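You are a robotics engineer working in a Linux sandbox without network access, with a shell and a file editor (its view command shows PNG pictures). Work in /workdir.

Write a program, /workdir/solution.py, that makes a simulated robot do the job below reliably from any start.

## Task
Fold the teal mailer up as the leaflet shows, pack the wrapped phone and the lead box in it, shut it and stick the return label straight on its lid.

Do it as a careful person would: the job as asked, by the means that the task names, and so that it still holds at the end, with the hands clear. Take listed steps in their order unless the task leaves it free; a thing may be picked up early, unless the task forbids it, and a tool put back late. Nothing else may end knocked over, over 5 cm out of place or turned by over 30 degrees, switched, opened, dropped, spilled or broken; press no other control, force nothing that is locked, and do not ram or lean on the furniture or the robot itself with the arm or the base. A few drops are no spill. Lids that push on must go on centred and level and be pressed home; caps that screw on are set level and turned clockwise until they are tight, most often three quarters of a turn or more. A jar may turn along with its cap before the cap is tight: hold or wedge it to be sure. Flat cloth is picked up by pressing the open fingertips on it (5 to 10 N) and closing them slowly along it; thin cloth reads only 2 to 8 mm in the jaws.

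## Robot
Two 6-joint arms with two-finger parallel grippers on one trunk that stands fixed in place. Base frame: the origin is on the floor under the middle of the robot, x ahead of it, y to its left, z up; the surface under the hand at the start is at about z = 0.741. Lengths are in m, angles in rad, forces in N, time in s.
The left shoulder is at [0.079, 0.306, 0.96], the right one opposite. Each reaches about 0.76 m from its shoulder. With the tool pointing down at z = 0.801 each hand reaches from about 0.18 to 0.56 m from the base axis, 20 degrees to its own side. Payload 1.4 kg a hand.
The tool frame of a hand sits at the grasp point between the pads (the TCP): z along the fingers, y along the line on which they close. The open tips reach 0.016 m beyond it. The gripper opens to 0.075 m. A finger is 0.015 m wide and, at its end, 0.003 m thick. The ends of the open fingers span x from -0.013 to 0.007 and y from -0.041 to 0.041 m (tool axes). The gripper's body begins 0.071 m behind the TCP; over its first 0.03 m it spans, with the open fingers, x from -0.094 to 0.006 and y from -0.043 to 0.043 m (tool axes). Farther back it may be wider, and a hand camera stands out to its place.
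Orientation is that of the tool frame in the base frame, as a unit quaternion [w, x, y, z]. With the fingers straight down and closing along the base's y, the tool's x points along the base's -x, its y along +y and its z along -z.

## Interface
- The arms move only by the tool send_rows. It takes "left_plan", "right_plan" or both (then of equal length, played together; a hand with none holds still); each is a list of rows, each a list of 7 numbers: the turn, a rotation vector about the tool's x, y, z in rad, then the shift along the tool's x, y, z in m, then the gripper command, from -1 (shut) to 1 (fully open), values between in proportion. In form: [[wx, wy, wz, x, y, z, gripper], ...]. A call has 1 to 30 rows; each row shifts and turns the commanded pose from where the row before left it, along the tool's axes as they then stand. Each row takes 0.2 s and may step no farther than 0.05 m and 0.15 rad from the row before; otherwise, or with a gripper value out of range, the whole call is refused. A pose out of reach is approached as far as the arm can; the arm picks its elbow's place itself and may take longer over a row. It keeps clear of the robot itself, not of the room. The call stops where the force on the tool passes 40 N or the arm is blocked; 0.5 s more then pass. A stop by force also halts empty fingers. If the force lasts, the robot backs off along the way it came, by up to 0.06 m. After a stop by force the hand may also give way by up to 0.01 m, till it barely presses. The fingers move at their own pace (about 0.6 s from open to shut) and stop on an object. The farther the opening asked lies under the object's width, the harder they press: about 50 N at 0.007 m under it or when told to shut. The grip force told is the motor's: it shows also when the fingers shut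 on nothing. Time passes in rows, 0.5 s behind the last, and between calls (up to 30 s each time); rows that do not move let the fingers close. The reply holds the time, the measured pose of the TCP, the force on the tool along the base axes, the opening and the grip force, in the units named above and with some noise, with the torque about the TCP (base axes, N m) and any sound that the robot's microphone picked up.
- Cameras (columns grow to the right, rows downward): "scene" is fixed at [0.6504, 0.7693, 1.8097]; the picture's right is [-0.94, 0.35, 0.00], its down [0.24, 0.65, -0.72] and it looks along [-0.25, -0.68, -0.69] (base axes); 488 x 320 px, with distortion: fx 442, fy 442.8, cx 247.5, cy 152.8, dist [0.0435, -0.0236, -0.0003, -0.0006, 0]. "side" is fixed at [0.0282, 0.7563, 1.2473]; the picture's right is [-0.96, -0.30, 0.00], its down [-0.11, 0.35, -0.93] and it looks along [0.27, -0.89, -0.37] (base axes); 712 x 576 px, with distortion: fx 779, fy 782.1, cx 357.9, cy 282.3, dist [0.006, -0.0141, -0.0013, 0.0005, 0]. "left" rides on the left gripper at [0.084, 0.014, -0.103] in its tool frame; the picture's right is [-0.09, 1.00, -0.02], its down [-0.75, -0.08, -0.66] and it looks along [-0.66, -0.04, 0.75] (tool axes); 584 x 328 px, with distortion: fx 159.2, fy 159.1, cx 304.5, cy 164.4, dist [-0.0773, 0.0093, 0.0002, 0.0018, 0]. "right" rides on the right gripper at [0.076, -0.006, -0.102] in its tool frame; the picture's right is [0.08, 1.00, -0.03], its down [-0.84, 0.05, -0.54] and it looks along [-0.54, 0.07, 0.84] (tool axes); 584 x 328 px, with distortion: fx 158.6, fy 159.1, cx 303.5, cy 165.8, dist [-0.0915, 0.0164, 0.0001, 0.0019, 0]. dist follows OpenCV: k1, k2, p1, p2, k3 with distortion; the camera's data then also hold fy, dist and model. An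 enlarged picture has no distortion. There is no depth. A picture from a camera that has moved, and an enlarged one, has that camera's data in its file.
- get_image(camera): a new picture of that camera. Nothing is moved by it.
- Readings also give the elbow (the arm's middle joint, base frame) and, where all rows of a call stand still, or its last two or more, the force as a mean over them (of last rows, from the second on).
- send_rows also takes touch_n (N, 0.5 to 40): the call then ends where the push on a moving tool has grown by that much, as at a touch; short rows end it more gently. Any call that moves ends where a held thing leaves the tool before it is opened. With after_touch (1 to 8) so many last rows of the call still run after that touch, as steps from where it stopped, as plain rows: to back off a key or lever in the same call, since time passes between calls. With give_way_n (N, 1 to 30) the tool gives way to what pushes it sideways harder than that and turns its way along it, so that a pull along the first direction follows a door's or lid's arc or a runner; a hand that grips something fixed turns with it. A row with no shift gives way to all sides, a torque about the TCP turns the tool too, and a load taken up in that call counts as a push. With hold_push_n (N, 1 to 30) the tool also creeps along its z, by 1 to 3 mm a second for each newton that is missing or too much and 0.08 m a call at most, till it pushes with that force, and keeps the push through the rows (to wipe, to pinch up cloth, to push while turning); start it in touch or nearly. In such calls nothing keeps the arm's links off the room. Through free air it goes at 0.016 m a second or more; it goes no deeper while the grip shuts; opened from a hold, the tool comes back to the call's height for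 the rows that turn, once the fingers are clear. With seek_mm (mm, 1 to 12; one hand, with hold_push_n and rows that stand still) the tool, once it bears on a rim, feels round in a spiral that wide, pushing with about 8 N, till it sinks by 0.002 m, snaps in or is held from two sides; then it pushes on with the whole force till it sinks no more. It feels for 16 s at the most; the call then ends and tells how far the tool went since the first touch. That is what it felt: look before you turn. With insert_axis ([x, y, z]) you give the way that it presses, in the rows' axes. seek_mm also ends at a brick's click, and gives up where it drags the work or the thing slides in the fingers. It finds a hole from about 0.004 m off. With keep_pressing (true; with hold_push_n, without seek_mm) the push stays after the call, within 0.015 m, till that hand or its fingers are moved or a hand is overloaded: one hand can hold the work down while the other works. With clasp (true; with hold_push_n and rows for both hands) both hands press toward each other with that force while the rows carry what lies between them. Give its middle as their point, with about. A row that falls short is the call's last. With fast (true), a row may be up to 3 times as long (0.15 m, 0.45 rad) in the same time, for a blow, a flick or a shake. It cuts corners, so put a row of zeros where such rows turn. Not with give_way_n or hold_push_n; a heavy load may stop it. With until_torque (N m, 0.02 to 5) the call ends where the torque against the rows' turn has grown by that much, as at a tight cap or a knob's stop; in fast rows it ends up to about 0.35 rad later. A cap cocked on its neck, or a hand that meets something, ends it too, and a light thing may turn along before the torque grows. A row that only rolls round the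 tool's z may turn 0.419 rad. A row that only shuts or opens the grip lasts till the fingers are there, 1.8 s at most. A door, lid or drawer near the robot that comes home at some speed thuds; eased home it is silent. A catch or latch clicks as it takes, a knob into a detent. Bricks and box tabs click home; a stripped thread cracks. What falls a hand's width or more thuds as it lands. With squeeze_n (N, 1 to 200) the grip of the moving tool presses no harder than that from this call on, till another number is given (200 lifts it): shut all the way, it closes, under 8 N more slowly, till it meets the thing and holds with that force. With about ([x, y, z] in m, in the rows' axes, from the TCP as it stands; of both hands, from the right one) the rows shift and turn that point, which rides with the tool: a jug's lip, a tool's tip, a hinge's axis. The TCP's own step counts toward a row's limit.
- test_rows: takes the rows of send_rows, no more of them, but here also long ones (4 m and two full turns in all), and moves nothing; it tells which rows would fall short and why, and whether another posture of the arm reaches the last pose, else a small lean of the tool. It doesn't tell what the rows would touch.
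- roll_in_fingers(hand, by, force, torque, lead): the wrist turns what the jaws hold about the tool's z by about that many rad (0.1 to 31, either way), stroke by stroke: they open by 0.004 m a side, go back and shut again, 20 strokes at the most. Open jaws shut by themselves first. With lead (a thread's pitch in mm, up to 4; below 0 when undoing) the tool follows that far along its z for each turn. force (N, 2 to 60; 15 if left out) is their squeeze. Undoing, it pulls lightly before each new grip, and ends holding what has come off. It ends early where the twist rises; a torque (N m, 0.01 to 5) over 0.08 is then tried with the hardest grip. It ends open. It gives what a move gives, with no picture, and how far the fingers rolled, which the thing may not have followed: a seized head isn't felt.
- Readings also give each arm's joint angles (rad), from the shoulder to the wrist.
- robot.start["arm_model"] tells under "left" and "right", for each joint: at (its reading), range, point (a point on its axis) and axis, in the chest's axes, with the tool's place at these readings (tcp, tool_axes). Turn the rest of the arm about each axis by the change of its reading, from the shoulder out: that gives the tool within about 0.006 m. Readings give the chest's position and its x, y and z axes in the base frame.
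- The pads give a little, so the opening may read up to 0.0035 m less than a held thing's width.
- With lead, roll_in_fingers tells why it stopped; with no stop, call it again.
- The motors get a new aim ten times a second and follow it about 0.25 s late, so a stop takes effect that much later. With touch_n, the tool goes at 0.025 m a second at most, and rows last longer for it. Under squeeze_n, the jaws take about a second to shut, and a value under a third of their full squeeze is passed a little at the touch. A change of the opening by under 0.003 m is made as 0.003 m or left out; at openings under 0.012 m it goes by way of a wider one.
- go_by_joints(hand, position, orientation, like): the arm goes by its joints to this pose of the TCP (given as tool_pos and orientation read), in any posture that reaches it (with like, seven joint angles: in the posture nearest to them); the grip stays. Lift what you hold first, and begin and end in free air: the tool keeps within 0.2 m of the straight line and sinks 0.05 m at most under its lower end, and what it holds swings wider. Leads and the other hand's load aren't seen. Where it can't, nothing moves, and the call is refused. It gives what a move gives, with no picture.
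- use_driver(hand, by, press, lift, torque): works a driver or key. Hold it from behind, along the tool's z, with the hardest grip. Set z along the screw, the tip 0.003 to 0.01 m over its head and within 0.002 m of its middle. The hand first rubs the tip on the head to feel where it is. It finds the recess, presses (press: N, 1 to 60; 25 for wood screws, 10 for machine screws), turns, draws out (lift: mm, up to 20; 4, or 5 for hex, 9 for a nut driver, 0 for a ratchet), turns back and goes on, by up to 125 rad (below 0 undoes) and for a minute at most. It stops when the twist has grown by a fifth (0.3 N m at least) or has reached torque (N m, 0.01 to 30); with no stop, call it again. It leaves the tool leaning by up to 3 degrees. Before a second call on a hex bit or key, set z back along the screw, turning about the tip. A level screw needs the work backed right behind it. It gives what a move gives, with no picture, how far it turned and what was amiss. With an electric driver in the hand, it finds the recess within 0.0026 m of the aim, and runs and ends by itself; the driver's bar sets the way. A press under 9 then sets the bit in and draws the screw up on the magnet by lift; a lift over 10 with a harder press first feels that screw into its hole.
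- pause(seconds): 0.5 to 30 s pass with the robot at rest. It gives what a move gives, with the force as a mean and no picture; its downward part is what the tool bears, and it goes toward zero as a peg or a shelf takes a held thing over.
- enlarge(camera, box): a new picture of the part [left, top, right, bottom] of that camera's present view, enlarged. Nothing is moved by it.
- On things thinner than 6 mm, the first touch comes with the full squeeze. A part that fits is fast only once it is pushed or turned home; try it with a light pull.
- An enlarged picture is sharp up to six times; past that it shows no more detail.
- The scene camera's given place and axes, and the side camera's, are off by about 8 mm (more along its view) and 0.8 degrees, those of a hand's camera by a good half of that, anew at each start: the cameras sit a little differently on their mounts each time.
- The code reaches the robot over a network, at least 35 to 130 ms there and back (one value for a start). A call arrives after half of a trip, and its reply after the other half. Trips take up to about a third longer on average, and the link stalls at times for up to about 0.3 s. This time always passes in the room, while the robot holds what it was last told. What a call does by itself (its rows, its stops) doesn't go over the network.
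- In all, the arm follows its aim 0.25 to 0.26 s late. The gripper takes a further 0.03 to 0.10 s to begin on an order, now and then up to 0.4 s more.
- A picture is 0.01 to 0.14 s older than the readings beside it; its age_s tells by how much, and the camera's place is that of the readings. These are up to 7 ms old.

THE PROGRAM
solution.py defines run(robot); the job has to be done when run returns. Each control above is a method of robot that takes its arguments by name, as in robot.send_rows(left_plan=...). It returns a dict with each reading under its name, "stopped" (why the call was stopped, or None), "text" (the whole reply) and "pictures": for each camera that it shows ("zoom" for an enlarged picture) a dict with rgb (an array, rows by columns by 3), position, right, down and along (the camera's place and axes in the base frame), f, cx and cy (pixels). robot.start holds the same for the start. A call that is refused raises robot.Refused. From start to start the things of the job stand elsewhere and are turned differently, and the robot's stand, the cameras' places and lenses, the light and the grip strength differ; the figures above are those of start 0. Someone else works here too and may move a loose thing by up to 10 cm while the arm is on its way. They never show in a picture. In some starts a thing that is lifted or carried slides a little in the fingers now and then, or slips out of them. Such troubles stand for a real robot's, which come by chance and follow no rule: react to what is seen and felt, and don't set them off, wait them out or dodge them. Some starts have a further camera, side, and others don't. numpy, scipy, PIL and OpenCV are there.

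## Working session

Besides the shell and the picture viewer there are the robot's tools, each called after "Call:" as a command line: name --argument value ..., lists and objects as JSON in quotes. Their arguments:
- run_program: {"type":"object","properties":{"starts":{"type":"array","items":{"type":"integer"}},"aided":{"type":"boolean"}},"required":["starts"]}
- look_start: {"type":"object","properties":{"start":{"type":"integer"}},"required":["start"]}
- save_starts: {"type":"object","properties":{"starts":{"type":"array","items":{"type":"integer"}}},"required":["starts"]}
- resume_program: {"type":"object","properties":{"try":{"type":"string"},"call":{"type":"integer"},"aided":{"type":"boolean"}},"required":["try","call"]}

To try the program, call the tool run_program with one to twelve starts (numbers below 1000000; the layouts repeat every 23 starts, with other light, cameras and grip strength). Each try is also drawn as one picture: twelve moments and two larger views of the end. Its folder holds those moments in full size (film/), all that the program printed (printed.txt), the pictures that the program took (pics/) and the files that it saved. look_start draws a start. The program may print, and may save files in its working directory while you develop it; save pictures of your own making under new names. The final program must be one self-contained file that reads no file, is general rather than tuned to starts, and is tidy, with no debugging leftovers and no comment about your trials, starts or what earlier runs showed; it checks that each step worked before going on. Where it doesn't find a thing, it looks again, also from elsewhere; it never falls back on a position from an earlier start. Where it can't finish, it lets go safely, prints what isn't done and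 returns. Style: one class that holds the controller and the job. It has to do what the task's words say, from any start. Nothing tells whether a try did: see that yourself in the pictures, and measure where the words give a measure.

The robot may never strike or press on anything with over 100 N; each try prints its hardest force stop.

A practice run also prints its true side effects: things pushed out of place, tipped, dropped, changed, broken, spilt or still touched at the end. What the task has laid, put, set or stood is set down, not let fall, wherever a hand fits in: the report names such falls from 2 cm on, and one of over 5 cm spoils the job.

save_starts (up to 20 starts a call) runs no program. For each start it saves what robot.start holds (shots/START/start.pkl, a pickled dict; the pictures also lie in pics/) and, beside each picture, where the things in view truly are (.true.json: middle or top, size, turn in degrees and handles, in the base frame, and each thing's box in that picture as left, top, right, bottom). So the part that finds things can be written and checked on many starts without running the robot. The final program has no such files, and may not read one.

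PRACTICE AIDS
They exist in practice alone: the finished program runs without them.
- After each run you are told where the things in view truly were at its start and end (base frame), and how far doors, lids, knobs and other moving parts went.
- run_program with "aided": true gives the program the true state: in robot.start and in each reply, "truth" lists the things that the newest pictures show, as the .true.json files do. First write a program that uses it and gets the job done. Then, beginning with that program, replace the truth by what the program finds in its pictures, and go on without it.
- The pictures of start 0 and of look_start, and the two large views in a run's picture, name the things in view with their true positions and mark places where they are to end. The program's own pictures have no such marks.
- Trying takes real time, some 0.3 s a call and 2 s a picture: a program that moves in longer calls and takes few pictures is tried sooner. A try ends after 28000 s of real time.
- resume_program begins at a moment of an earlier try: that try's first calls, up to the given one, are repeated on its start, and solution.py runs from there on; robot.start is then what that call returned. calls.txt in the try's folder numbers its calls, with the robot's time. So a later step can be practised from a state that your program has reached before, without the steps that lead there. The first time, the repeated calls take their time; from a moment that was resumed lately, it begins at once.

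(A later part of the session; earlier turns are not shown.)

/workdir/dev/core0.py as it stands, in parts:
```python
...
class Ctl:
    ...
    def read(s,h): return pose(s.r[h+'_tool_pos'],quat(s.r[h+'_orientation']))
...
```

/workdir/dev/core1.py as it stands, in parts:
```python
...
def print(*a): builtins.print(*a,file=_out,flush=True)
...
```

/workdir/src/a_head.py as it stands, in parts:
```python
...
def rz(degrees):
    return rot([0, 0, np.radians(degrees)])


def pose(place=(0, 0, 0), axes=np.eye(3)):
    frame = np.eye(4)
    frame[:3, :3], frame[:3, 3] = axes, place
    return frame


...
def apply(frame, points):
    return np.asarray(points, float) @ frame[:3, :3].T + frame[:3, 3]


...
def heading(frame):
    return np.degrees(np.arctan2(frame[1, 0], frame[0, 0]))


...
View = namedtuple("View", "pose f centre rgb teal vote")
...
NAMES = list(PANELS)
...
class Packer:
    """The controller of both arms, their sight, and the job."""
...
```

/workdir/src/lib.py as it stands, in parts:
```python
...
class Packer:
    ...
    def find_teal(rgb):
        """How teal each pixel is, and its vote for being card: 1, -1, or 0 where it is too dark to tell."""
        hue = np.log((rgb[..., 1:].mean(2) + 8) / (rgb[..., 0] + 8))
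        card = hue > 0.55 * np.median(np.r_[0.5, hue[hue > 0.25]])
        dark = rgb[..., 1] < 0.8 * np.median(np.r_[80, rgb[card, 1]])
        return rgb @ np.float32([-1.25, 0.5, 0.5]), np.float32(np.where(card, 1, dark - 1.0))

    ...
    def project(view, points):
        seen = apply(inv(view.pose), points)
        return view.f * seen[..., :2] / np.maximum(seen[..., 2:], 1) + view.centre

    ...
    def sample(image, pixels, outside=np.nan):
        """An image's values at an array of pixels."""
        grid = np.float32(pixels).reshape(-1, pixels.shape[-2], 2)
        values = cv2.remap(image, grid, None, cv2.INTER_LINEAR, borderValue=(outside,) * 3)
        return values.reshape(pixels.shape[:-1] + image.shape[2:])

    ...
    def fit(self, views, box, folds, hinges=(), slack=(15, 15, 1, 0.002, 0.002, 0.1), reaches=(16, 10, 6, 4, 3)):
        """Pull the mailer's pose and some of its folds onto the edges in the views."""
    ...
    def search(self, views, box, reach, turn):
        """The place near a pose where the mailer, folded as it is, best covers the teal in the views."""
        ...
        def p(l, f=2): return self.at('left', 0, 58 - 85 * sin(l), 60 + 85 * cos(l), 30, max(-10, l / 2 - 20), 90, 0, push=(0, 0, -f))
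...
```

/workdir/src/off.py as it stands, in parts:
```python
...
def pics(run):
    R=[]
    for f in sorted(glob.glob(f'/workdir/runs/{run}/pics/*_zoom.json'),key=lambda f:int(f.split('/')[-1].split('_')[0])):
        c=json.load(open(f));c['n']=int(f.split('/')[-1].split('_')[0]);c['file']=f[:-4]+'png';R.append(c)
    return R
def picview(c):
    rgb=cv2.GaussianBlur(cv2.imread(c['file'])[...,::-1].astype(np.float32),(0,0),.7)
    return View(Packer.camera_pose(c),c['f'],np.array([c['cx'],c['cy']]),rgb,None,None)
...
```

```bash
cd /workdir; sed -n '/pack/,$p' runs/126_start115/printed.txt | cut -c1-220 | head -50; sed -n '/def wall_grip/,/def fold_wing/p' src/e_fold.py
```

```text
    def wall_grip(self, hand, gap=0, press=0, height=4):
        """An aim with the front wall between the fingers, one of which stands on the base."""
        return self.at(hand, 47, -56 - gap / 12, height, 28, 1.5, 90, gap, push=(0, 0, -press))

    def take_front_wall(self, hand):
        self.fly(hand, self.wall_grip(hand, 40, height=75), 80)
        self.watch(OTHER[hand])
        way = [(40, 48), (17, 38)] if self.folds["right wall top"] >= 85 else [(40, 25)]  # past the contents, if any
        self.move(hand, *[self.wall_grip(hand, gap, height=height) for gap, height in way + [(13, 6)]], speed=60)
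        self.settle(hand)
        self.watch(OTHER[hand])
        self.squeeze(hand, 3)
        self.move(hand, self.wall_grip(hand), self.wall_grip(hand, press=8), speed=20)
        self.squeeze(hand, 30)
        self.folds["front wall"] = 88

    def leave_front_wall(self, hand):
        self.move(hand, self.arms[hand].goal)
        self.release(hand, 24)
        self.move(hand, raised(self.arms[hand].goal, 80))

    def flatten_wing(self, hand):
        """Bend a wing back to where it is out of the way of the ear and the side."""
        tilt, fold = self.folds["back wall"] - 87, self.folds[hand + " lid wing"]
        self.move(hand, self.on_wing(hand, 160, 140, 40, 60, tilt), self.on_wing(hand, 118, 120, 33, 60, tilt),
                  self.on_wing(hand, 118, 120, 33, 13, tilt, fold / 2))
        self.squeeze(hand, 15)
        self.move(hand, *[self.on_wing(hand, 118, 120, 33, 0, 12, angle) for angle in (0, -16, -32)], speed=40)
        self.wait(2)
        self.move(hand, self.on_wing(hand, 118, 120, 33, 0, 0), speed=40)
        self.release(hand, 60)
        self.move(hand, self.on_wing(hand, 165, 140, 40, 60, 0), speed=70)
        self.ready(hand)
        self.folds[hand + " lid wing"] = 0
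        self.look(hands=[hand])

    def fold_ears(self, hand):
        self.take_front_wall(OTHER[hand])
        self.look(hands=[hand])
        if self.folds[hand + " lid wing"] > 5:
            self.flatten_wing(hand)
        for end in ("back", "front"):
            if self.folds[f"{hand} {end} ear"] < EAR_FOLD:
                self.fold_ear(hand, end)
        self.leave_front_wall(OTHER[hand])
        self.ready(*HANDS)
        self.look(f"{hand} back ear", f"{hand} front ear")

    def straddle(self, hand, outer, bend):
        """The inner finger on a side's inner wall, and the outer finger behind its outer wall, at these folds."""
        out = np.interp(outer + bend, (90, 135, 180, 265), (48, 40, 28, 0))
        u = 91 + 58 * cos(outer) + 40 * cos(outer + bend) - 6 * sin(bend / 2) ** 2
        w = 58 * sin(outer) + 40 * sin(outer + bend) + 3 * sin(bend)
        upto = min(outer, 90)
        gap = min((95 + 58 * cos(upto) - u) / cos(out), ((95 - u) * sin(upto) + w * cos(upto)) / sin(upto + out))
        back = min(40, 12 + (outer + bend) / 7)
        return self.at(hand, u, -8, w, out, back, 0, np.clip(gap, 14 * (bend > 20), OPEN), -1)

    def side_grip(self, hand, press=0, tip=0, v=6, w=5, gap=0):
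        """An aim with a side's two ears between the fingers, which stand on the card; tipped to that side."""
        aim = self.at(hand, 89, v, w, 0, 35, 0, gap, push=(0, 0, -press))
        return self.turned(aim, (SIDE[hand] * 91, 0, 0), ry(SIDE[hand] * tip))

    def right_back_wall(self, hand):
        """Draw the back wall upright again by its ear."""
        def ear(angle, gap=0, press=0, w=32):
            return self.turned(self.side_grip(hand, press, v=21, w=w, gap=gap), (0, 56, 0), rx(angle - 90))

        self.take_front_wall(OTHER[hand])
        self.look(hands=[hand])
        start = max(66, self.folds["back wall"])
        self.fly(hand, self.side_grip(hand, v=-10, w=80, gap=34), 100)
        self.move(hand, ear(start, 34), ear(start, 13), speed=50)
        self.squeeze(hand, 10)
        self.move(hand, ear(84, press=3), ear(94, press=6), speed=20)
        self.see(hand, 'drawn')
        self.move(hand, ear(90))
        self.leave_side(hand)
        self.leave_front_wall(OTHER[hand])
        self.ready(*HANDS)
        self.folds["back wall"] = 84
        self.look()

    def take_side(self, hand):
        """Hold the mailer down by one side."""
        height = 9 if self.folds[hand + " outer wall"] > 85 else 7
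        self.fly(hand, self.side_grip(hand, v=-10, w=80, gap=34), 100)
        self.watch(OTHER[hand])
        self.move(hand, self.side_grip(hand, w=height + 2, gap=34), speed=50)
        self.watch(OTHER[hand])
        self.pinch_side(hand, height)

    def pinch_side(self, hand, height, v=6):
        """Pinch a side at a height and stand the fingers on the card; how far they sank.

        The pinch is light at first, because loose ears must turn in it as they sink.
        """
        self.move(hand, self.side_grip(hand, v=v, w=height, gap=20), speed=50)
        self.settle(hand, 0.8)
        self.where(hand, 'set %.1f' % height)
        start = self.tip(hand)
        self.squeeze(hand, 8)
        self.move(hand, *[self.side_grip(hand, press, v=v) for press in (2, 4, 6, 8, 10, 11)], speed=20)
        self.wait(1)
        self.squeeze(hand, 20)
        self.where(hand, 'held')
        self.folds.update({"front wall": 87, "back wall": 87, hand + " front ear": 89, hand + " back ear": 89})
        self.look(hands=[OTHER[hand]])
        return (start - self.tip(hand))[2, 3]

    def square_walls(self, hand):
        """Draw the front and back walls to just short of square, as a side needs them, by sinking their ears.

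        The pads barely span both ears, so the pinch shifts toward the wall that lags.
        """
        sink, v = 3, 5.5
        for tolerance in (1.8, 2.4, 2.4, 2.4, 2.7, 3, 3.5, 4):
            front, back = lags = np.array([86.1 - self.folds["front wall"], 87.4 - self.folds["back wall"]])
            if lags.max() < tolerance and lags.min() > -2.4:
                return
            height = (self.tip(hand) - self.box)[2, 3] + np.clip(sink + min(lags.mean(), lags.min() + 1.5), 1, 13)
            v = np.clip(v + np.clip(0.4 * (back - front), -2, 2), 1, 10)
            self.release(hand, 20)
            sink = self.pinch_side(hand, height, v)

    def leave_side(self, hand):
        self.move(hand, self.arms[hand].goal)
        self.release(hand, 30)
        self.move(hand, self.side_grip(hand, v=-10, w=80, gap=30))

    def raise_side(self, hand):
        """Tip the held mailer, so that the fingers get under a flat side, and sweep that up."""
        other, outside = OTHER[hand], self.at(hand, 222, -8, 30, 35, 15, 0)
        sweep = [self.straddle(hand, outer, 14) for outer in (25, 40, 55, 70, 80, 92)]
        self.move(other, self.side_grip(other, 1, 11), speed=30)
        self.fly(hand, outside, 110)
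        self.move(hand, self.at(hand, 186, -8, 18, 45, 15, 0), speed=50)
        self.move(other, self.side_grip(other, 1), self.side_grip(other, 10), speed=30)
        self.move(hand, *sweep, speed=35)
        self.see(hand, 'raised', -1)
        self.move(hand, *sweep[::-1], outside, speed=60)
        self.ready(hand)
        self.folds[hand + " outer wall"] = 50
        self.look(hand + " outer wall", hands=[hand], or_else=[{hand + " outer wall": 3, hand + " wall top": 26}])

    def roll_side(self, hand):
        """Bend a raised side over its ears, and crease its narrow top by closing the fingers round that corner."""
        def jaws(gap, press=0, force=0.8, u=92, w=43):
            return self.at(hand, u, -8, w, 50, 25, 0, gap, 1, (-force, 0, -press))

        if self.folds[hand + " inner wall"] > 45:
            way = [jaws(OPEN, 0, *stage) for stage in ((0, 150, 25), (0, 126, 23), (0.5, 113, 35), ())]
        else:
            way = [self.at(hand, 222, -8, 40, 35, 15, 0)]
            way += [self.straddle(hand, outer, 14) for outer in (25, 40, 55, 70, 80)]
            way += [self.straddle(hand, 92, bend) for bend in (15, 35, 55)]
        self.fly(hand, way[0], 130)
        self.move(hand, *way, speed=35)
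        self.see(hand, 'b55', -1)
        self.move(hand, jaws(48), jaws(30, 2), speed=15)
        self.see(hand, 'j30', -1)
        self.move(hand, jaws(15, 6), speed=15)
        self.see(hand, 'j18', -1)
        self.move(hand, jaws(30, 1), jaws(50), self.straddle(hand, 92, 90)._replace(push=jaws(50).push), speed=30)
        self.see(hand, 'bent', -1)
        way_down = [self.straddle(hand, 90, bend)._replace(push=(0, 0, -2)) for bend in (112, 135, 155)]
        self.move(hand, *way_down, speed=35)

    def fold_side(self, hand):
        """Roll a side over its ears and home, while the other hand holds the opposite side."""
        other, ears = OTHER[hand], [hand + " front ear", hand + " back ear"]
        outer, top, inner = (f"{hand} {part}" for part in ("outer wall", "wall top", "inner wall"))
        loose = self.folds[other + " outer wall"] < 85
        if self.folds[outer] > 85:
            return self.press_side(hand)
        if min(self.folds[ear] for ear in ears) < EAR_FOLD:
            self.fold_ears(hand)
        if loose and self.folds["back wall"] < 80:
            self.right_back_wall(other)
        self.take_side(other)
        if self.folds[outer] < 30:
            self.raise_side(hand)
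        if self.folds[outer] < 30:
            self.folds.update(dict.fromkeys(ears, EAR_FOLD - 7))
            self.leave_side(other)
            return self.ready(other)
        if loose:
            self.square_walls(other)
        self.roll_side(hand)
        self.where(other, 'hold')
        self.lock_side(hand)
        self.leave_side(other)
        self.ready(*HANDS)
        self.folds.update(dict.fromkeys([outer, top, inner] + ears, 90))
        if self.clicks >= TABS:
            return self.look()
        self.folds.update({top: 80, inner: 100})
        self.look(or_else=[{outer: angle, top: 50, inner: 62} for angle in (38, 52)])
        if self.folds[outer] < 85:
            self.look(outer)

    def press_side(self, hand):
        """Press straight down on a side that stands but has not clicked; it is home if it bears that."""
        def on_top(w, force=0):
            return self.at(hand, 88, 0, w, -8, 20, 90, push=(0, 0, -force))

        self.fly(hand, on_top(75), 110)
        self.settle(hand)
        self.watch(OTHER[hand])
        self.move(hand, on_top(59), on_top(59, 10), on_top(59, 20), speed=20)
        self.see(hand, 'top')
        if (self.tip(hand) - self.box)[2, 3] > 48:
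            self.folds.update({hand + " wall top": 90, hand + " inner wall": 90})
        else:
            self.folds.update({hand + " outer wall": 50, hand + " wall top": 50, hand + " inner wall": 62})
        self.let_go(hand)
        self.ready(hand)
        self.look()

    def lock_side(self, hand):
        """Pinch a side's inner wall to its outer wall, and pull it down till its tabs click."""
        def pinch(w, gap=0, press=0):
            return self.at(hand, 91, -2, w, 0, 38, 0, gap, push=(0, 0, -press))

        self.move(hand, pinch(26, 13), speed=20)
        for force in (6, 14, 30):
            self.squeeze(hand, force)
            self.wait(1)
            if 4 < self.opening(hand) < 8:
                self.move(hand, pinch(18, press=9 + force / 2), speed=10)
                self.see(hand, 'down')
                self.move(hand, pinch(18))
            if self.clicks >= TABS:
                break
        self.release(hand, 13)
        self.move(hand, pinch(22, 50))
        self.fly(hand, self.at(hand, 100, -40, 100, 10, 30, 0, 60), 90)

    def fold_wing(self, hand):
```

```bash
cd /workdir; python3 - <<'E'
import glob,re
rows=[]
for f in sorted(glob.glob('runs/*/out.txt'),key=lambda f:(int(f.split('/')[1].split('_')[0]),f)):
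    n=int(f.split('/')[1].split('_')[0])
    if n<85: continue
    L=open(f).read().split('\n');out=[]
    for i,l in enumerate(L):
        m=re.search(r'\] wing ([lr]) ',l)
        if m:
            h=m[1];p=re.search(h+r'W=(-?\d+)',L[i-1]);nx=next((x for x in L[i:] if ' look ' in x and h+'W=' in x),'')
            q=re.search(h+r'W=(\S+)',nx);ld=re.search(r' l=(\S+)',nx)
            out.append('%s:%s>%s l%s'%(h,p and p[1],q and q[1],ld and ld[1]))
    if out: print(f.split('/')[1],' | '.join(out))
E
```

```text
088_start0 l:None>33(31) l4 | l:6>21(20) l4 | l:10>21(20) l4
088_start20 l:None>40(41) l2 | l:21>40(40) l2 | l:23>41(40) l4
088_start5 l:49>52(49) l2(-1) | l:None>54 l-6
093_start5 l:161>94(93) l-4 | r:155>87(89) l-4
094_start1 l:155>88(90) l0 | r:150>85(86) l1
094_start10 l:156>88(89) l0 | r:145>82(83) l2
094_start12 l:150>86(86) l1 | r:154>88(88) l2
094_start20 l:162>91(93) l2 | r:158>90(91) l-0
096_start11 l:159>92(92) l-1 | r:148>83(85) l1 | r:164>96(96) l-1
096_start16 l:155>88(89) l1 | r:155>87(89) l1
096_start17 l:161>92(93) l1 | r:159>89(90) l1
096_start18 l:160>89(92) l1 | r:143>82(82) l0 | r:166>96(97) l-0
096_start2 l:157>89(90) l1 | r:157>89(90) l1
096_start22 l:153>85(88) l0 | r:161>92(92) l1
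096_start6 l:156>89(89) l0 | r:157>89(90) l1
096_start8 l:158>92(91) l-1 | r:155>87(89) l2
111_start14 l:157>88(90) l0 | r:157>90(90) l1
111_start15 l:157>88(90) l2 | r:141>81(81) l0 | r:153>89(90) l0
111_start4 l:159>91(91) l0 | r:164>92(94) l1
111_start5 l:156>88(90) l0 | r:156>89(90) l1
112_start23 l:156>88(89) l1 | r:158>89(90) l1
112_start25 l:158>89(90) l1 | r:161>91(93) l1
112_start29 l:155>88(88) l0 | r:143>81(82) l2 | r:163>94(95) l1
112_start31 l:153>87(88) l1 | r:155>86(86) l2
112_start33 l:163>92(93) l1 | r:154>88(88) l1
112_start36 l:148>84(85) l0 | l:162>93(95) l1 | r:157>89(90) l1
112_start38 l:158>90(91) l1 | r:157>89(90) l1
112_start43 l:158>89(92) l0 | r:162>92(93) l1
112_start44 l:160>91(92) l1 | r:156>88(89) l3
118_start24 l:155>87(89) l2 | r:160>91(91) l-0
118_start26 l:157>89(90) l1 | r:162>91(93) l2
118_start27 l:158>91(91) l-0 | r:158>89(91) l0
118_start28 l:158>89(90) l-0 | r:159>90(91) l0
118_start30 l:157>89(90) l-0 | r:143>82(82) l1 | r:150>87(88) l-0
118_start32 l:160>91(92) l2 | r:156>86(87) l1
118_start34 l:160>91(92) l1 | r:153>87(88) l1
118_start35 l:158>89(90) l1 | r:160>90(92) l0
118_start39 l:156>88(89) l2 | r:146>82(83) l-1 | r:159>91(93) l1
118_start40 l:156>88(90) l0 | r:158>90(90) l1
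118_start41 l:160>88(92) l-0 | r:144>82(82) l-1 | r:165>96(96) l-1
125_start41 l:40>34(36) l1(1) | l:161>91(93) l0(-0) | r:159>90(91) l-0(-1)
126_start115 l:159>90(91) l0 | r:158>89(90) l1
126_start128 l:155>87(89) l2 | r:160>92(92) l1
126_start231 l:159>89(92) l-1 | r:158>91(91) l1
126_start242 l:154>88(89) l1 | r:155>88(89) l1
126_start243 l:156>88(90) l1 | r:161>91(92) l-1
126_start252 l:157>90(91) l2 | r:160>90(92) l0
```

```bash
cd /workdir; dev/T <<'E'
run='134_start301'
P={p['n']:p for p in pics(run)}
j=Packer.__new__(Packer);tiles=[]
for n in (605,606,633,634,656,657,684,685,718,719):
    v=picview(P[n]);v=View(v.pose,v.f,v.centre,v.rgb,*Packer.find_teal(v.rgb))
    j.folds={k:90. for k in NAMES};j.folds.update({'base':0,'lid':0,'tuck flap':60 if n>700 else 0,'right lid wing':0 if n<620 else 30 if n<640 else 90})
    j.box=pose((428,90,732),rz(-90));j.box=j.search([v],j.box,60,10)
    best=None
    for du,dv in product((0,-10,10),repeat=2):
        r=j.fit([v],j.box@pose((du,dv,0)),j.folds,['lid','left lid wing','right lid wing','tuck flap'],slack=(30,30,30,.06,.06,.1),reaches=(20,12,8,5,3,3))
        if best is None or r.count>best.count: best=r
    j.box,j.folds=best.box,best.folds
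    print(n,best.count,'%.2f'%best.share,{k:round(j.folds[k]) for k in ('lid','left lid wing','right lid wing','tuck flap')})
    if n in (605,606,718,719):
        steps=np.arange(-110,110,.5);g=np.dstack([*np.meshgrid(steps,-steps),np.full((len(steps),)*2,17.)])
        im=np.uint8(np.clip(j.sample(v.rgb,j.project(v,apply(j.box,g)),0)*2,0,255))[...,::-1].copy()
        for u in (-82,-69,0,69,82): cv2.line(im,(220+2*u,0),(220+2*u,440),(0,255,255),1)
        for w in (-32,11,56): cv2.line(im,(0,220-2*w),(440,220-2*w),(0,255,255),1)
        tiles.append(im)
cv2.imwrite('/workdir/view/a.png',np.vstack([np.hstack(tiles[:2]),np.hstack(tiles[2:])]))
E
```

```text
605 316 0.72 {'lid': 0, 'left lid wing': 87, 'right lid wing': -2, 'tuck flap': -1}
606 279 0.67 {'lid': 0, 'left lid wing': 87, 'right lid wing': 0, 'tuck flap': -2}
633 294 0.67 {'lid': 2, 'left lid wing': 87, 'right lid wing': 1, 'tuck flap': -2}
634 286 0.69 {'lid': 2, 'left lid wing': 87, 'right lid wing': 2, 'tuck flap': -2}
656 292 0.67 {'lid': -1, 'left lid wing': 87, 'right lid wing': 81, 'tuck flap': -1}
657 298 0.69 {'lid': -1, 'left lid wing': 87, 'right lid wing': 80, 'tuck flap': -1}
684 294 0.67 {'lid': -2, 'left lid wing': 87, 'right lid wing': 96, 'tuck flap': -1}
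685 308 0.71 {'lid': -2, 'left lid wing': 88, 'right lid wing': 96, 'tuck flap': -1}
718 278 0.64 {'lid': -1, 'left lid wing': 87, 'right lid wing': 97, 'tuck flap': 54}
719 297 0.68 {'lid': -1, 'left lid wing': 88, 'right lid wing': 96, 'tuck flap': 54}
```

View /workdir/view/a.png

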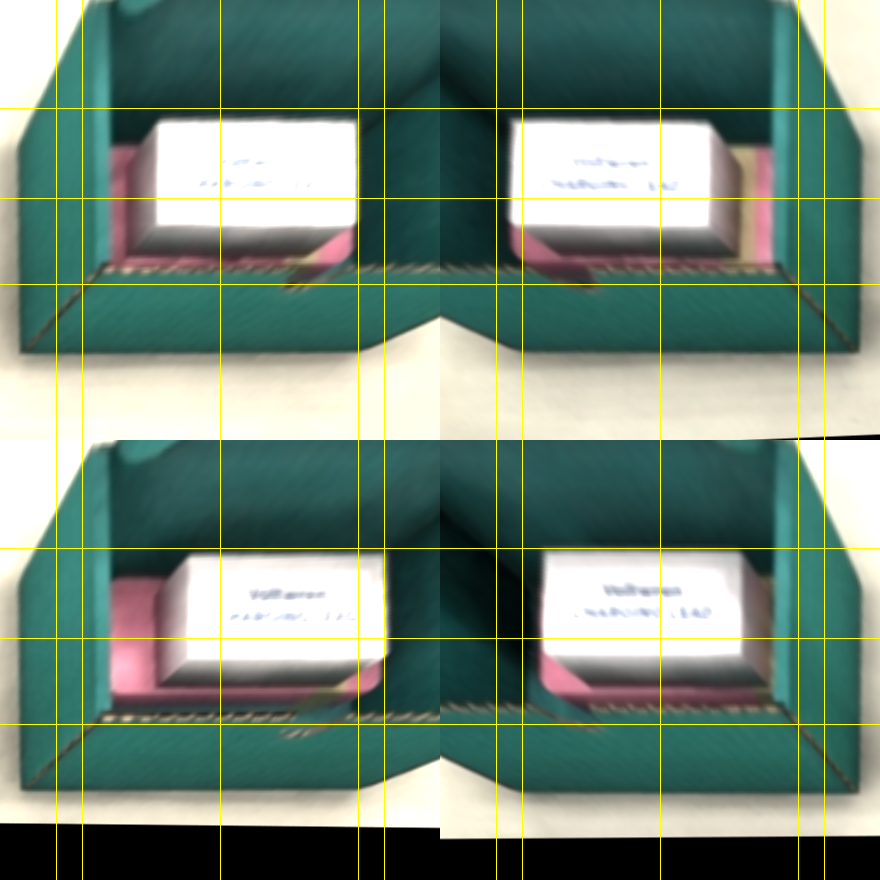

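```bash
cd /workdir; cat > src/inbox.py <<'E'
from off import *
j=Packer.__new__(Packer)
def inbox(c,folds={},z=740,at=(428,90)):
    v=picview(c);v=View(v.pose,v.f,v.centre,v.rgb,*Packer.find_teal(v.rgb))
    j.folds={k:90. for k in NAMES};j.folds.update({'base':0,'lid':0,'tuck flap':0});j.folds.update(folds)
    j.box=pose((*at,z),rz(-90));j.box=j.search([v],j.box,60,10)
    best=None
    for du,dv in product((0,-10,10),repeat=2):
        r=j.fit([v],j.box@pose((du,dv,0)),j.folds,['lid','left lid wing','right lid wing','tuck flap'],slack=(30,30,30,.06,.06,.1),reaches=(20,12,8,5,3,3))
        if best is None or r.count>best.count: best=r
    j.box,j.folds=best.box,best.folds
    steps=np.arange(-110,110,.5);g=np.dstack([*np.meshgrid(steps,-steps[80:330]),np.full((250,len(steps)),17.)])
    rgb=j.sample(v.rgb,j.project(v,apply(j.box,g)),0)
    im=np.uint8(np.clip(rgb*1.6,0,255))[...,::-1].copy()
    red=(rgb[...,0]-rgb[...,1])/(rgb[...,0]+rgb[...,1]+30)>.1
    us=steps[red.sum(0)>6]
    for u in (-82,-69,0,69,82): cv2.line(im,(220+2*u,0),(220+2*u,440),(0,255,255),1)
    cv2.putText(im,str(c['n']),(3,18),0,.6,(0,0,255),2)
    return im,(us.min(),us.max()) if len(us) else None,best
E
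dev/T <<'E'
from inbox import *
P={p['n']:p for p in pics('134_start301')};T=[]
for n in (577,578,605,606,633,634,656,657,684,685,703,704):
    im,r,b=inbox(P[n],{'right lid wing':0 if n<640 else 90,'left lid wing':0 if n<600 else 90},732);T.append(im);print(n,r,b.box[:2,3],round(heading(b.box)))
cv2.imwrite('/workdir/view/a.png',np.vstack([np.hstack(T[k:k+4]) for k in range(0,12,4)]))
E
sed -n 551,580p runs/134_start301/calls.txt | tr '\n' ';'
```

```text
577 (np.float64(-53.0), np.float64(67.5)) [454.   70.9] -93
578 (np.float64(-75.0), np.float64(55.5)) [464.9  71.6] -98
605 (np.float64(-54.0), np.float64(67.0)) [457.3  67.5] -95
606 (np.float64(-75.5), np.float64(55.0)) [469.   68.5] -100
633 (np.float64(-56.5), np.float64(80.0)) [460.4  84.2] -94
634 (np.float64(-60.0), np.float64(6.5)) [469.8  84.3] -98
656 (np.float64(-54.0), np.float64(82.0)) [464.1  91.9] -91
657 (np.float64(-58.5), np.float64(-33.5)) [473.   92.4] -96
684 (np.float64(-54.0), np.float64(81.5)) [465.5  92.7] -91
685 (np.float64(-58.5), np.float64(-14.5)) [475.1  93.2] -95
703 (np.float64(-54.0), np.float64(79.5)) [448.1  85.1] -88
704 (np.float64(-61.0), np.float64(44.5)) [459.1  85. ] -93
551 912.4 s enlarge;552 912.5 s enlarge;553 917.5 s send_rows;554 917.6 s enlarge;555 920.1 s send_rows;556 921.1 s send_rows;557 922.1 s send_rows;558 923.1 s send_rows;559 924.1 s send_rows;560 925.1 s send_rows;561 926.0 s send_rows;562 927.0 s send_rows;563 927.1 s enlarge;564 928.9 s send_rows;565 930.3 s send_rows;566 931.8 s send_rows;567 937.2 s send_rows;568 943.0 s send_rows;569 946.6 s pause;570 949.9 s send_rows;571 951.1 s send_rows;572 952.3 s send_rows;573 953.5 s send_rows;574 955.3 s send_rows;575 956.3 s send_rows;576 960.3 s send_rows;577 964.3 s send_rows;578 964.4 s enlarge;579 964.4 s enlarge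;580 970.0 s send_rows;
```

View /workdir/view/a.png

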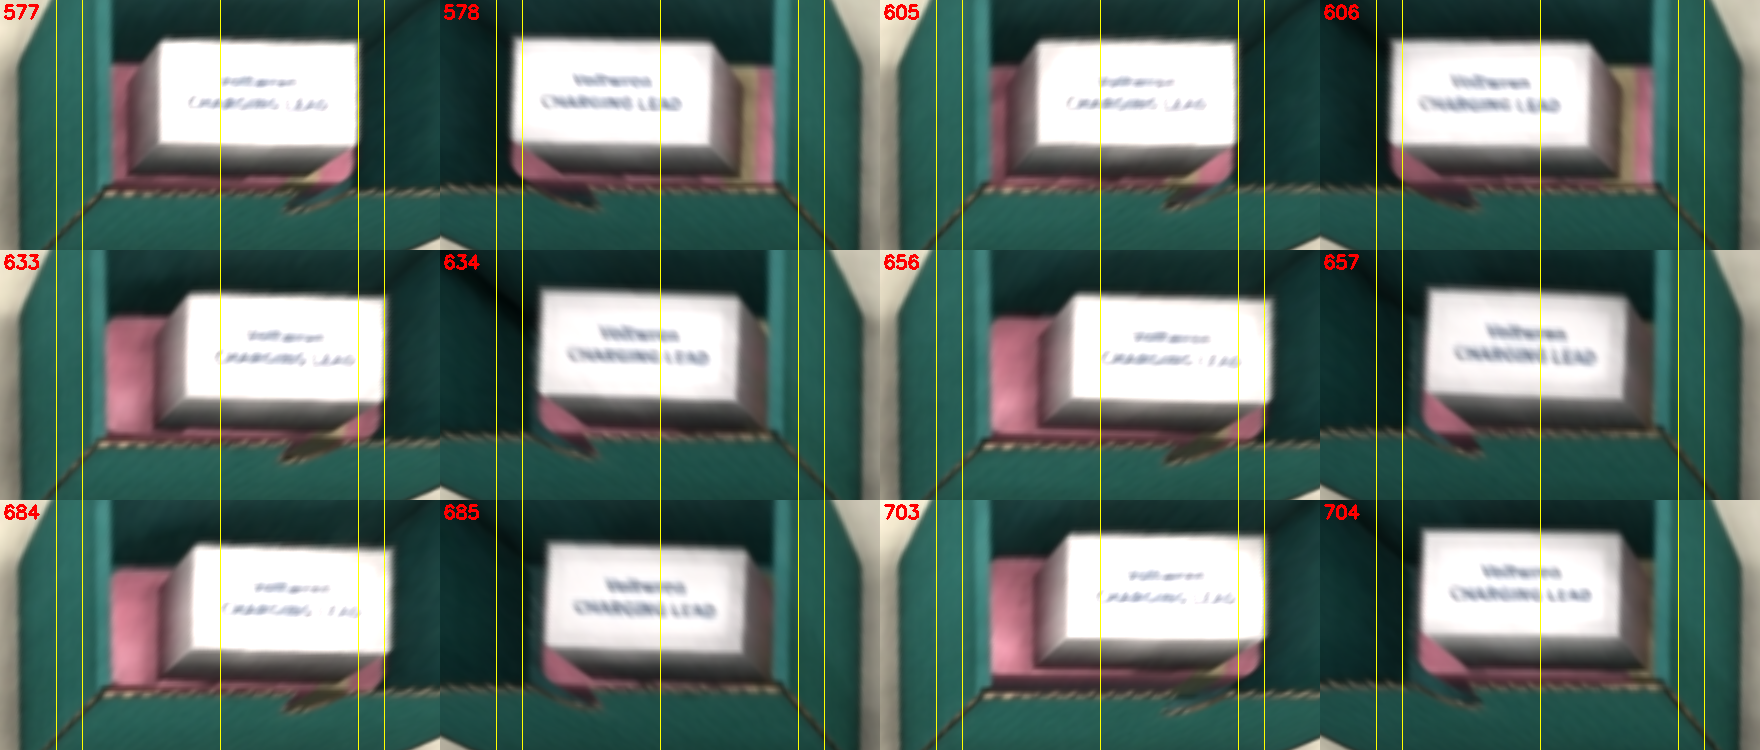

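```bash
cd /workdir; dev/T <<'E'
from inbox import *
P={p['n']:p for p in pics('134_start301')};T=[]
for n in (606,608,617,634):
    im,r,b=inbox(P[n],{'right lid wing':0,'left lid wing':90},732);T.append(im);print(n,r,b.box[:3,3],round(heading(b.box)),np.array(P[n]['position'])*1e3)
cv2.imwrite('/workdir/view/a.png',np.hstack(T))
E
```

```text
606 (np.float64(-75.5), np.float64(55.0)) [469.   68.5 746. ] -100 [ 234.8 -129.2  974.3]
608 (np.float64(-75.0), np.float64(55.0)) [468.7  68.5 746.1] -100 [ 234.7 -129.2  974.3]
617 (np.float64(-75.0), np.float64(55.0)) [469.   68.3 746.1] -100 [ 234.7 -129.2  974.3]
634 (np.float64(-60.0), np.float64(6.5)) [469.8  84.3 747.3] -98 [ 233.6 -127.5  975.1]
```

View /workdir/view/a.png

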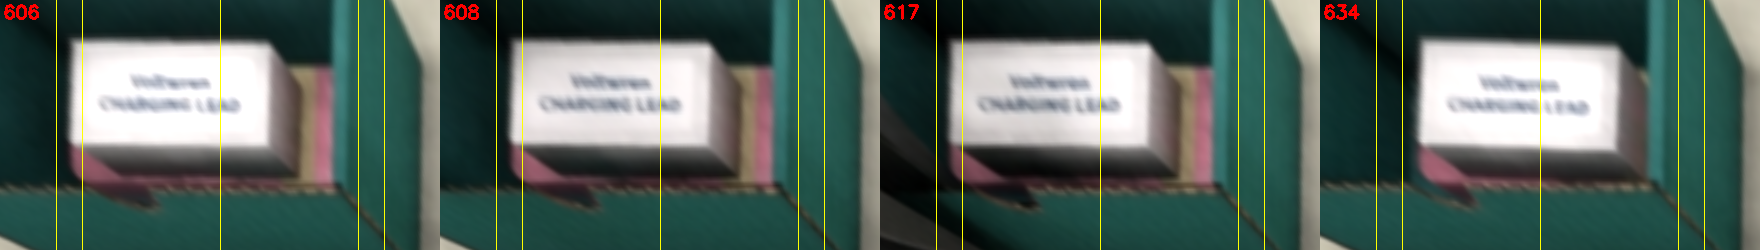

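```bash
cd /workdir; cat > solution.py <<'E'
import cv2
def run(robot):
    r = robot.start
    print({k: r[k] for k in r if k.endswith(('tool_pos', 'ft_force', 'finger_gap'))})
    seen = {}
    for cam in ('scene', 'side', 'left', 'right'):
        try:
            r = robot.get_image(camera=cam)
        except robot.Refused:
            continue
        cv2.imwrite('p_%s.png' % cam, r['pictures'][cam]['rgb'][..., ::-1])
        for t in r.get('truth', []):
            seen[t['name']] = t
    for n, t in seen.items():
        if n in ('teal mailer', 'wrapped phone', 'lead box') or 'lid' in n:
            print(n, {k: t[k] for k in ('centre', 'yaw', 'tilt', 'now') if k in t})
E
```

```text
(no output)
```

Call:
resume_program --try "134_start301" --call 567 --aided true

```text
start 301: the program ran to its end; ended at 938 s after 4 calls; force stops 0; side effects: mailer is still touched; mailer front is still touched; picture: runs/135_start301/film.png
truly, at the start (base frame, m): teal mailer middle [0.339, -0.069, 0.731], turned -99.0 degrees; wrapped phone middle [0.61, 0.136, 0.739], turned 76.0 degrees; teal mailer inside top [0.343, -0.069, 0.732], turned -99.0 degrees; lead box middle [0.505, 0.141, 0.74], turned -33.0 degrees; return label middle [0.472, -0.371, 0.805], turned -109.0 degrees; teal mailer right outer wall middle [0.32, -0.187, 0.731], turned to -0.0 degrees (shut 90.0, open 0.0); teal mailer right front ear middle [0.238, -0.167, 0.731], turned to -0.0 degrees (shut 90.0, open 0.0); teal mailer right wall top middle [0.315, -0.218, 0.731], turned to 0.0 degrees (shut 90.0, open 0.0); teal mailer front wall middle [0.255, -0.055, 0.731], turned to 0.0 degrees (shut 90.0, open 0.0); teal mailer right inner wall middle [0.31, -0.249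, 0.731], turned to 0.0 degrees (shut 90.0, open 0.0); teal mailer right back ear middle [0.403, -0.194, 0.731], turned to 0.0 degrees (shut 90.0, open 0.0); teal mailer back wall middle [0.423, -0.082, 0.731], turned to -0.0 degrees (shut 90.0, open 0.0); teal mailer right lid wing middle [0.491, -0.199, 0.731], turned to 0.0 degrees (shut 90.0, open 0.0); teal mailer left outer wall middle [0.358, 0.05, 0.731], turned to -0.0 degrees (shut 90.0, open 0.0); teal mailer left front ear middle [0.274, 0.056, 0.731], turned to -0.0 degrees (shut 90.0, open 0.0); teal mailer lid middle [0.505, -0.096, 0.731], turned to -0.0 degrees (shut 90.0, open 0.0)
truly, at the end (base frame, m): teal mailer middle [0.449, 0.079, 0.731], turned -94.0 degrees; wrapped phone middle [0.454, 0.069, 0.741], turned 84.0 degrees; lead box middle [0.451, 0.069, 0.759], turned -96.0 degrees; return label middle [0.472, -0.371, 0.805], turned -109.0 degrees; teal mailer front wall middle [0.393, 0.083, 0.76], turned to 89.6 degrees (shut 90.0, open 0.0); teal mailer left inner wall middle [0.456, 0.165, 0.761], turned to 90.4 degrees (shut 90.0, open 0.0); teal mailer left outer wall middle [0.456, 0.17, 0.76], turned to 89.6 degrees (shut 90.0, open 0.0); teal mailer left wall top middle [0.456, 0.168, 0.789], turned to 89.8 degrees (shut 90.0, open 0.0); teal mailer right lid wing middle [0.497, -0.029, 0.846], turned to -0.9 degrees (shut 90.0, open 0.0); teal mailer back wall middle [0.505, 0.075, 0.76], turned to 90.6 degrees (shut 90.0, open 0.0); teal mailer left lid wing middle [0.489, 0.16, 0.846], turned to 88.1 degrees (shut 90.0, open 0.0); teal mailer right wall top middle [0.443, -0.009, 0.789], turned to 89.6 degrees (shut 90.0, open 0.0); teal mailer right inner wall middle [0.443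, -0.007, 0.761], turned to 90.7 degrees (shut 90.0, open 0.0); teal mailer right outer wall middle [0.443, -0.012, 0.76], turned to 89.6 degrees (shut 90.0, open 0.0); teal mailer lid middle [0.504, 0.075, 0.844], turned to -0.5 degrees (shut 90.0, open 0.0); teal mailer tuck flap middle [0.505, 0.075, 0.925], turned to -0.8 degrees (shut 90.0, open 0.0)
truly, parts that move: teal mailer right outer wall turns from 90 (shut) to 0 (open) degrees: -0 at the start, -0 to 90.4 on the way, 89.6 at the end; teal mailer right front ear turns from 90 (shut) to 0 (open) degrees: -0 at the start, -19.3 to 154.8 on the way, 89.5 at the end; teal mailer right wall top turns from 90 (shut) to 0 (open) degrees: 0 at the start, 0 to 101.4 on the way, 89.6 at the end; teal mailer front wall turns from 90 (shut) to 0 (open) degrees: 0 at the start, 0 to 146.3 on the way, 89.6 at the end; teal mailer right inner wall turns from 90 (shut) to 0 (open) degrees: 0 at the start, 0 to 106.4 on the way, 90.7 at the end; teal mailer right back ear turns from 90 (shut) to 0 (open) degrees: 0 at the start, -8.1 to 146.5 on the way, 89.5 at the end; teal mailer back wall turns from 90 (shut) to 0 (open) degrees: -0 at the start, -0.1 to 150.8 on the way, 90.6 at the end; teal mailer right lid wing turns from 90 (shut) to 0 (open) degrees: 0 at the start, -3.6 to 1.6 on the way, -0.9 at the end
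{'left_tool_pos': [0.3951, 0.13, 0.7503], 'left_ft_force': [-1.0, 2.9, 9.8], 'left_finger_gap': 0.0015, 'right_tool_pos': [0.5109, -0.1206, 0.8553], 'right_ft_force': [-4.7, 0.1, -0.6], 'right_finger_gap': 0.0141}
teal mailer {'centre': [0.449, 0.079, 0.731], 'yaw': -94.0, 'tilt': 0}
wrapped phone {'centre': [0.454, 0.069, 0.741], 'yaw': 84.0, 'tilt': 0}
lead box {'centre': [0.451, 0.069, 0.759], 'yaw': -96.0, 'tilt': 0}
teal mailer right lid wing {'centre': [0.497, -0.029, 0.846], 'now': -0.9}
teal mailer left lid wing {'centre': [0.489, 0.16, 0.846], 'now': 88.1}
teal mailer lid {'centre': [0.504, 0.075, 0.844], 'now': -0.5}
```

Call:
resume_program --try "134_start301" --call 565 --aided true

```text
start 301: the program ran to its end; ended at 931 s after 4 calls; force stops 0; side effects: mailer is still touched; mailer front is still touched; picture: runs/136_start301/film.png
truly, at the start (base frame, m): teal mailer middle [0.339, -0.069, 0.731], turned -99.0 degrees; wrapped phone middle [0.61, 0.136, 0.739], turned 76.0 degrees; teal mailer inside top [0.343, -0.069, 0.732], turned -99.0 degrees; lead box middle [0.505, 0.141, 0.74], turned -33.0 degrees; return label middle [0.472, -0.371, 0.805], turned -109.0 degrees; teal mailer right outer wall middle [0.32, -0.187, 0.731], turned to -0.0 degrees (shut 90.0, open 0.0); teal mailer right front ear middle [0.238, -0.167, 0.731], turned to -0.0 degrees (shut 90.0, open 0.0); teal mailer right wall top middle [0.315, -0.218, 0.731], turned to 0.0 degrees (shut 90.0, open 0.0); teal mailer front wall middle [0.255, -0.055, 0.731], turned to 0.0 degrees (shut 90.0, open 0.0); teal mailer right inner wall middle [0.31, -0.249, 0.731], turned to 0.0 degrees (shut 90.0, open 0.0); teal mailer right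 back ear middle [0.403, -0.194, 0.731], turned to 0.0 degrees (shut 90.0, open 0.0); teal mailer back wall middle [0.423, -0.082, 0.731], turned to -0.0 degrees (shut 90.0, open 0.0); teal mailer right lid wing middle [0.491, -0.199, 0.731], turned to 0.0 degrees (shut 90.0, open 0.0); teal mailer left outer wall middle [0.358, 0.05, 0.731], turned to -0.0 degrees (shut 90.0, open 0.0); teal mailer left front ear middle [0.274, 0.056, 0.731], turned to -0.0 degrees (shut 90.0, open 0.0); teal mailer lid middle [0.505, -0.096, 0.731], turned to -0.0 degrees (shut 90.0, open 0.0)
truly, at the end (base frame, m): teal mailer middle [0.448, 0.072, 0.731], turned -95.0 degrees; wrapped phone middle [0.454, 0.069, 0.741], turned 84.0 degrees; teal mailer inside top [0.452, 0.072, 0.732], turned -95.0 degrees; lead box middle [0.451, 0.069, 0.759], turned -96.0 degrees; return label middle [0.472, -0.371, 0.805], turned -109.0 degrees; teal mailer front wall middle [0.392, 0.077, 0.76], turned to 89.3 degrees (shut 90.0, open 0.0); teal mailer left inner wall middle [0.455, 0.158, 0.761], turned to 90.4 degrees (shut 90.0, open 0.0); teal mailer left outer wall middle [0.456, 0.163, 0.76], turned to 89.6 degrees (shut 90.0, open 0.0); teal mailer left wall top middle [0.456, 0.16, 0.789], turned to 89.8 degrees (shut 90.0, open 0.0); teal mailer back wall middle [0.504, 0.067, 0.76], turned to 90.6 degrees (shut 90.0, open 0.0); teal mailer left lid wing middle [0.489, 0.152, 0.846], turned to 88.1 degrees (shut 90.0, open 0.0); teal mailer right inner wall middle [0.441, -0.014, 0.761], turned to 90.7 degrees (shut 90.0, open 0.0); teal mailer lid middle [0.503, 0.067, 0.844], turned to -0.5 degrees (shut 90.0, open 0.0); teal mailer right outer wall middle [0.44, -0.019, 0.76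], turned to 89.6 degrees (shut 90.0, open 0.0); teal mailer right wall top middle [0.441, -0.016, 0.789], turned to 89.6 degrees (shut 90.0, open 0.0); teal mailer right lid wing middle [0.495, -0.037, 0.846], turned to -0.9 degrees (shut 90.0, open 0.0)
truly, parts that move: teal mailer right outer wall turns from 90 (shut) to 0 (open) degrees: -0 at the start, -0 to 90.4 on the way, 89.6 at the end; teal mailer right front ear turns from 90 (shut) to 0 (open) degrees: -0 at the start, -19.3 to 154.8 on the way, 89.5 at the end; teal mailer right wall top turns from 90 (shut) to 0 (open) degrees: 0 at the start, 0 to 101.4 on the way, 89.6 at the end; teal mailer front wall turns from 90 (shut) to 0 (open) degrees: 0 at the start, 0 to 146.3 on the way, 89.3 at the end; teal mailer right inner wall turns from 90 (shut) to 0 (open) degrees: 0 at the start, 0 to 106.4 on the way, 90.7 at the end; teal mailer right back ear turns from 90 (shut) to 0 (open) degrees: 0 at the start, -8.1 to 146.5 on the way, 89.5 at the end; teal mailer back wall turns from 90 (shut) to 0 (open) degrees: -0 at the start, -0.1 to 150.8 on the way, 90.6 at the end; teal mailer right lid wing turns from 90 (shut) to 0 (open) degrees: 0 at the start, -3.6 to 1.6 on the way, -0.9 at the end
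{'left_tool_pos': [0.3946, 0.1237, 0.7504], 'left_ft_force': [-2.3, 2.5, 10.2], 'left_finger_gap': 0.0015, 'right_tool_pos': [0.3444, -0.1289, 0.889], 'right_ft_force': [1.7, 1.2, -1.1], 'right_finger_gap': 0.0}
teal mailer {'centre': [0.448, 0.072, 0.731], 'yaw': -95.0, 'tilt': 0}
wrapped phone {'centre': [0.454, 0.069, 0.741], 'yaw': 84.0, 'tilt': 0}
lead box {'centre': [0.451, 0.069, 0.759], 'yaw': -96.0, 'tilt': 0}
teal mailer left lid wing {'centre': [0.488, 0.152, 0.846], 'now': 88.1}
teal mailer lid {'centre': [0.503, 0.067, 0.844], 'now': -0.5}
teal mailer right lid wing {'centre': [0.495, -0.037, 0.846], 'now': -0.9}
```

```bash
cd /workdir; python3 - <<'E'
import glob,re
for f in sorted(glob.glob('runs/*/out.txt'),key=lambda f:(int(f.split('/')[1].split('_')[0]),f)):
    n=int(f.split('/')[1].split('_')[0])
    if n<93: continue
    L=open(f).read().split('\n');out=[]
    for i,l in enumerate(L):
        m=re.search(r'\] wing ([lr]) ',l)
        if m:
            h=m[1];p=re.search(h+r'W=(-?\d+)',L[i-1]);b=re.search(r'\((\S+),-?\d+\) yaw (\S+)',L[i-1])
            out.append('%s:%s %s %s'%(h,p and p[1],b and b[1],b and b[2]))
    if out: print(f.split('/')[1].replace('_start','/'),' | '.join(out),end=' ;; ')
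E
```

```text
093/5 l:161 2,1 -1 | r:155 -1,0 0 ;; 094/1 l:155 3,0 -0 | r:150 -1,3 1 ;; 094/10 l:156 1,-1 -1 | r:145 -8,-2 2 ;; 094/12 l:150 4,3 -1 | r:154 1,3 1 ;; 094/20 l:162 1,3 -1 | r:158 -1,-4 0 ;; 096/11 l:159 2,1 -2 | r:148 -4,2 4 | r:164 0,-1 0 ;; 096/16 l:155 4,2 -1 | r:155 -1,2 1 ;; 096/17 l:161 5,2 -1 | r:159 0,-0 0 ;; 096/18 l:160 4,-1 -1 | r:143 -2,3 2 | r:166 2,-0 -1 ;; 096/2 l:157 2,0 -0 | r:157 -1,-1 2 ;; 096/22 l:153 3,5 -2 | r:161 -1,2 1 ;; 096/6 l:156 2,0 -1 | r:157 -1,-1 1 ;; 096/8 l:158 3,0 -1 | r:155 0,-0 1 ;; 111/14 l:157 3,3 -1 | r:157 -0,7 0 ;; 111/15 l:157 2,-0 -0 | r:141 -4,4 2 | r:153 -5,4 4 ;; 111/4 l:159 3,1 -1 | r:164 1,0 0 ;; 111/5 l:156 4,3 -2 | r:156 -2,1 1 ;; 112/23 l:156 2,1 -1 | r:158 -1,-4 0 ;; 112/25 l:158 3,-2 0 | r:161 -1,-5 1 ;; 112/29 l:155 3,1 -1 | r:143 -4,3 3 | r:163 -0,-4 1 ;; 112/31 l:153 4,4 -2 | r:155 -1,1 1 ;; 112/33 l:163 -0,1 -1 | r:154 -3,-2 2 ;; 112/36 l:148 7,2 -2 | l:162 5,-1 -1 | r:157 0,0 2 ;; 112/38 l:158 0,-1 -1 | r:157 -1,-1 1 ;; 112/43 l:158 2,2 -0 | r:162 -1,1 -0 ;; 112/44 l:160 3,2 -1 | r:156 1,2 1 ;; 118/24 l:155 6,5 -2 | r:160 -0,-3 1 ;; 118/26 l:157 5,-0 -1 | r:162 3,1 0 ;; 118/27 l:158 2,-0 -2 | r:158 -2,3 1 ;; 118/28 l:158 2,2 -2 | r:159 -1,-3 1 ;; 118/30 l:157 3,4 -2 | r:143 -3,4 3 | r:150 -3,7 3 ;; 118/32 l:160 2,-1 -1 | r:156 -3,-1 2 ;; 118/34 l:160 2,-4 -1 | r:153 -3,-2 3 ;; 118/35 l:158 4,1 -0 | r:160 0,0 0 ;; 118/39 l:156 3,1 -1 | r:146 -4,6 2 | r:159 -3,3 4 ;; 118/40 l:156 4,3 -1 | r:158 -1,-0 1 ;; 118/41 l:160 4,-1 -1 | r:144 -4,-0 3 | r:165 2,3 -0 ;; 125/41 l:40 40,-0 4 | l:161 3,2 -2 | r:159 0,2 0 ;; 126/115 l:159 2,-2 -1 | r:158 -5,-2 0 ;; 126/128 l:155 5,-1 -2 | r:160 1,-4 1 ;; 126/231 l:159 3,1 -1 | r:158 -2,-0 1 ;; 126/242 l:154 5,2 -0 | r:155 -1,4 1 ;; 126/243 l:156 5,-0 -1 | r:161 1,-4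 1 ;; 126/252 l:157 4,3 -2 | r:160 1,-0 1 ;; 
```

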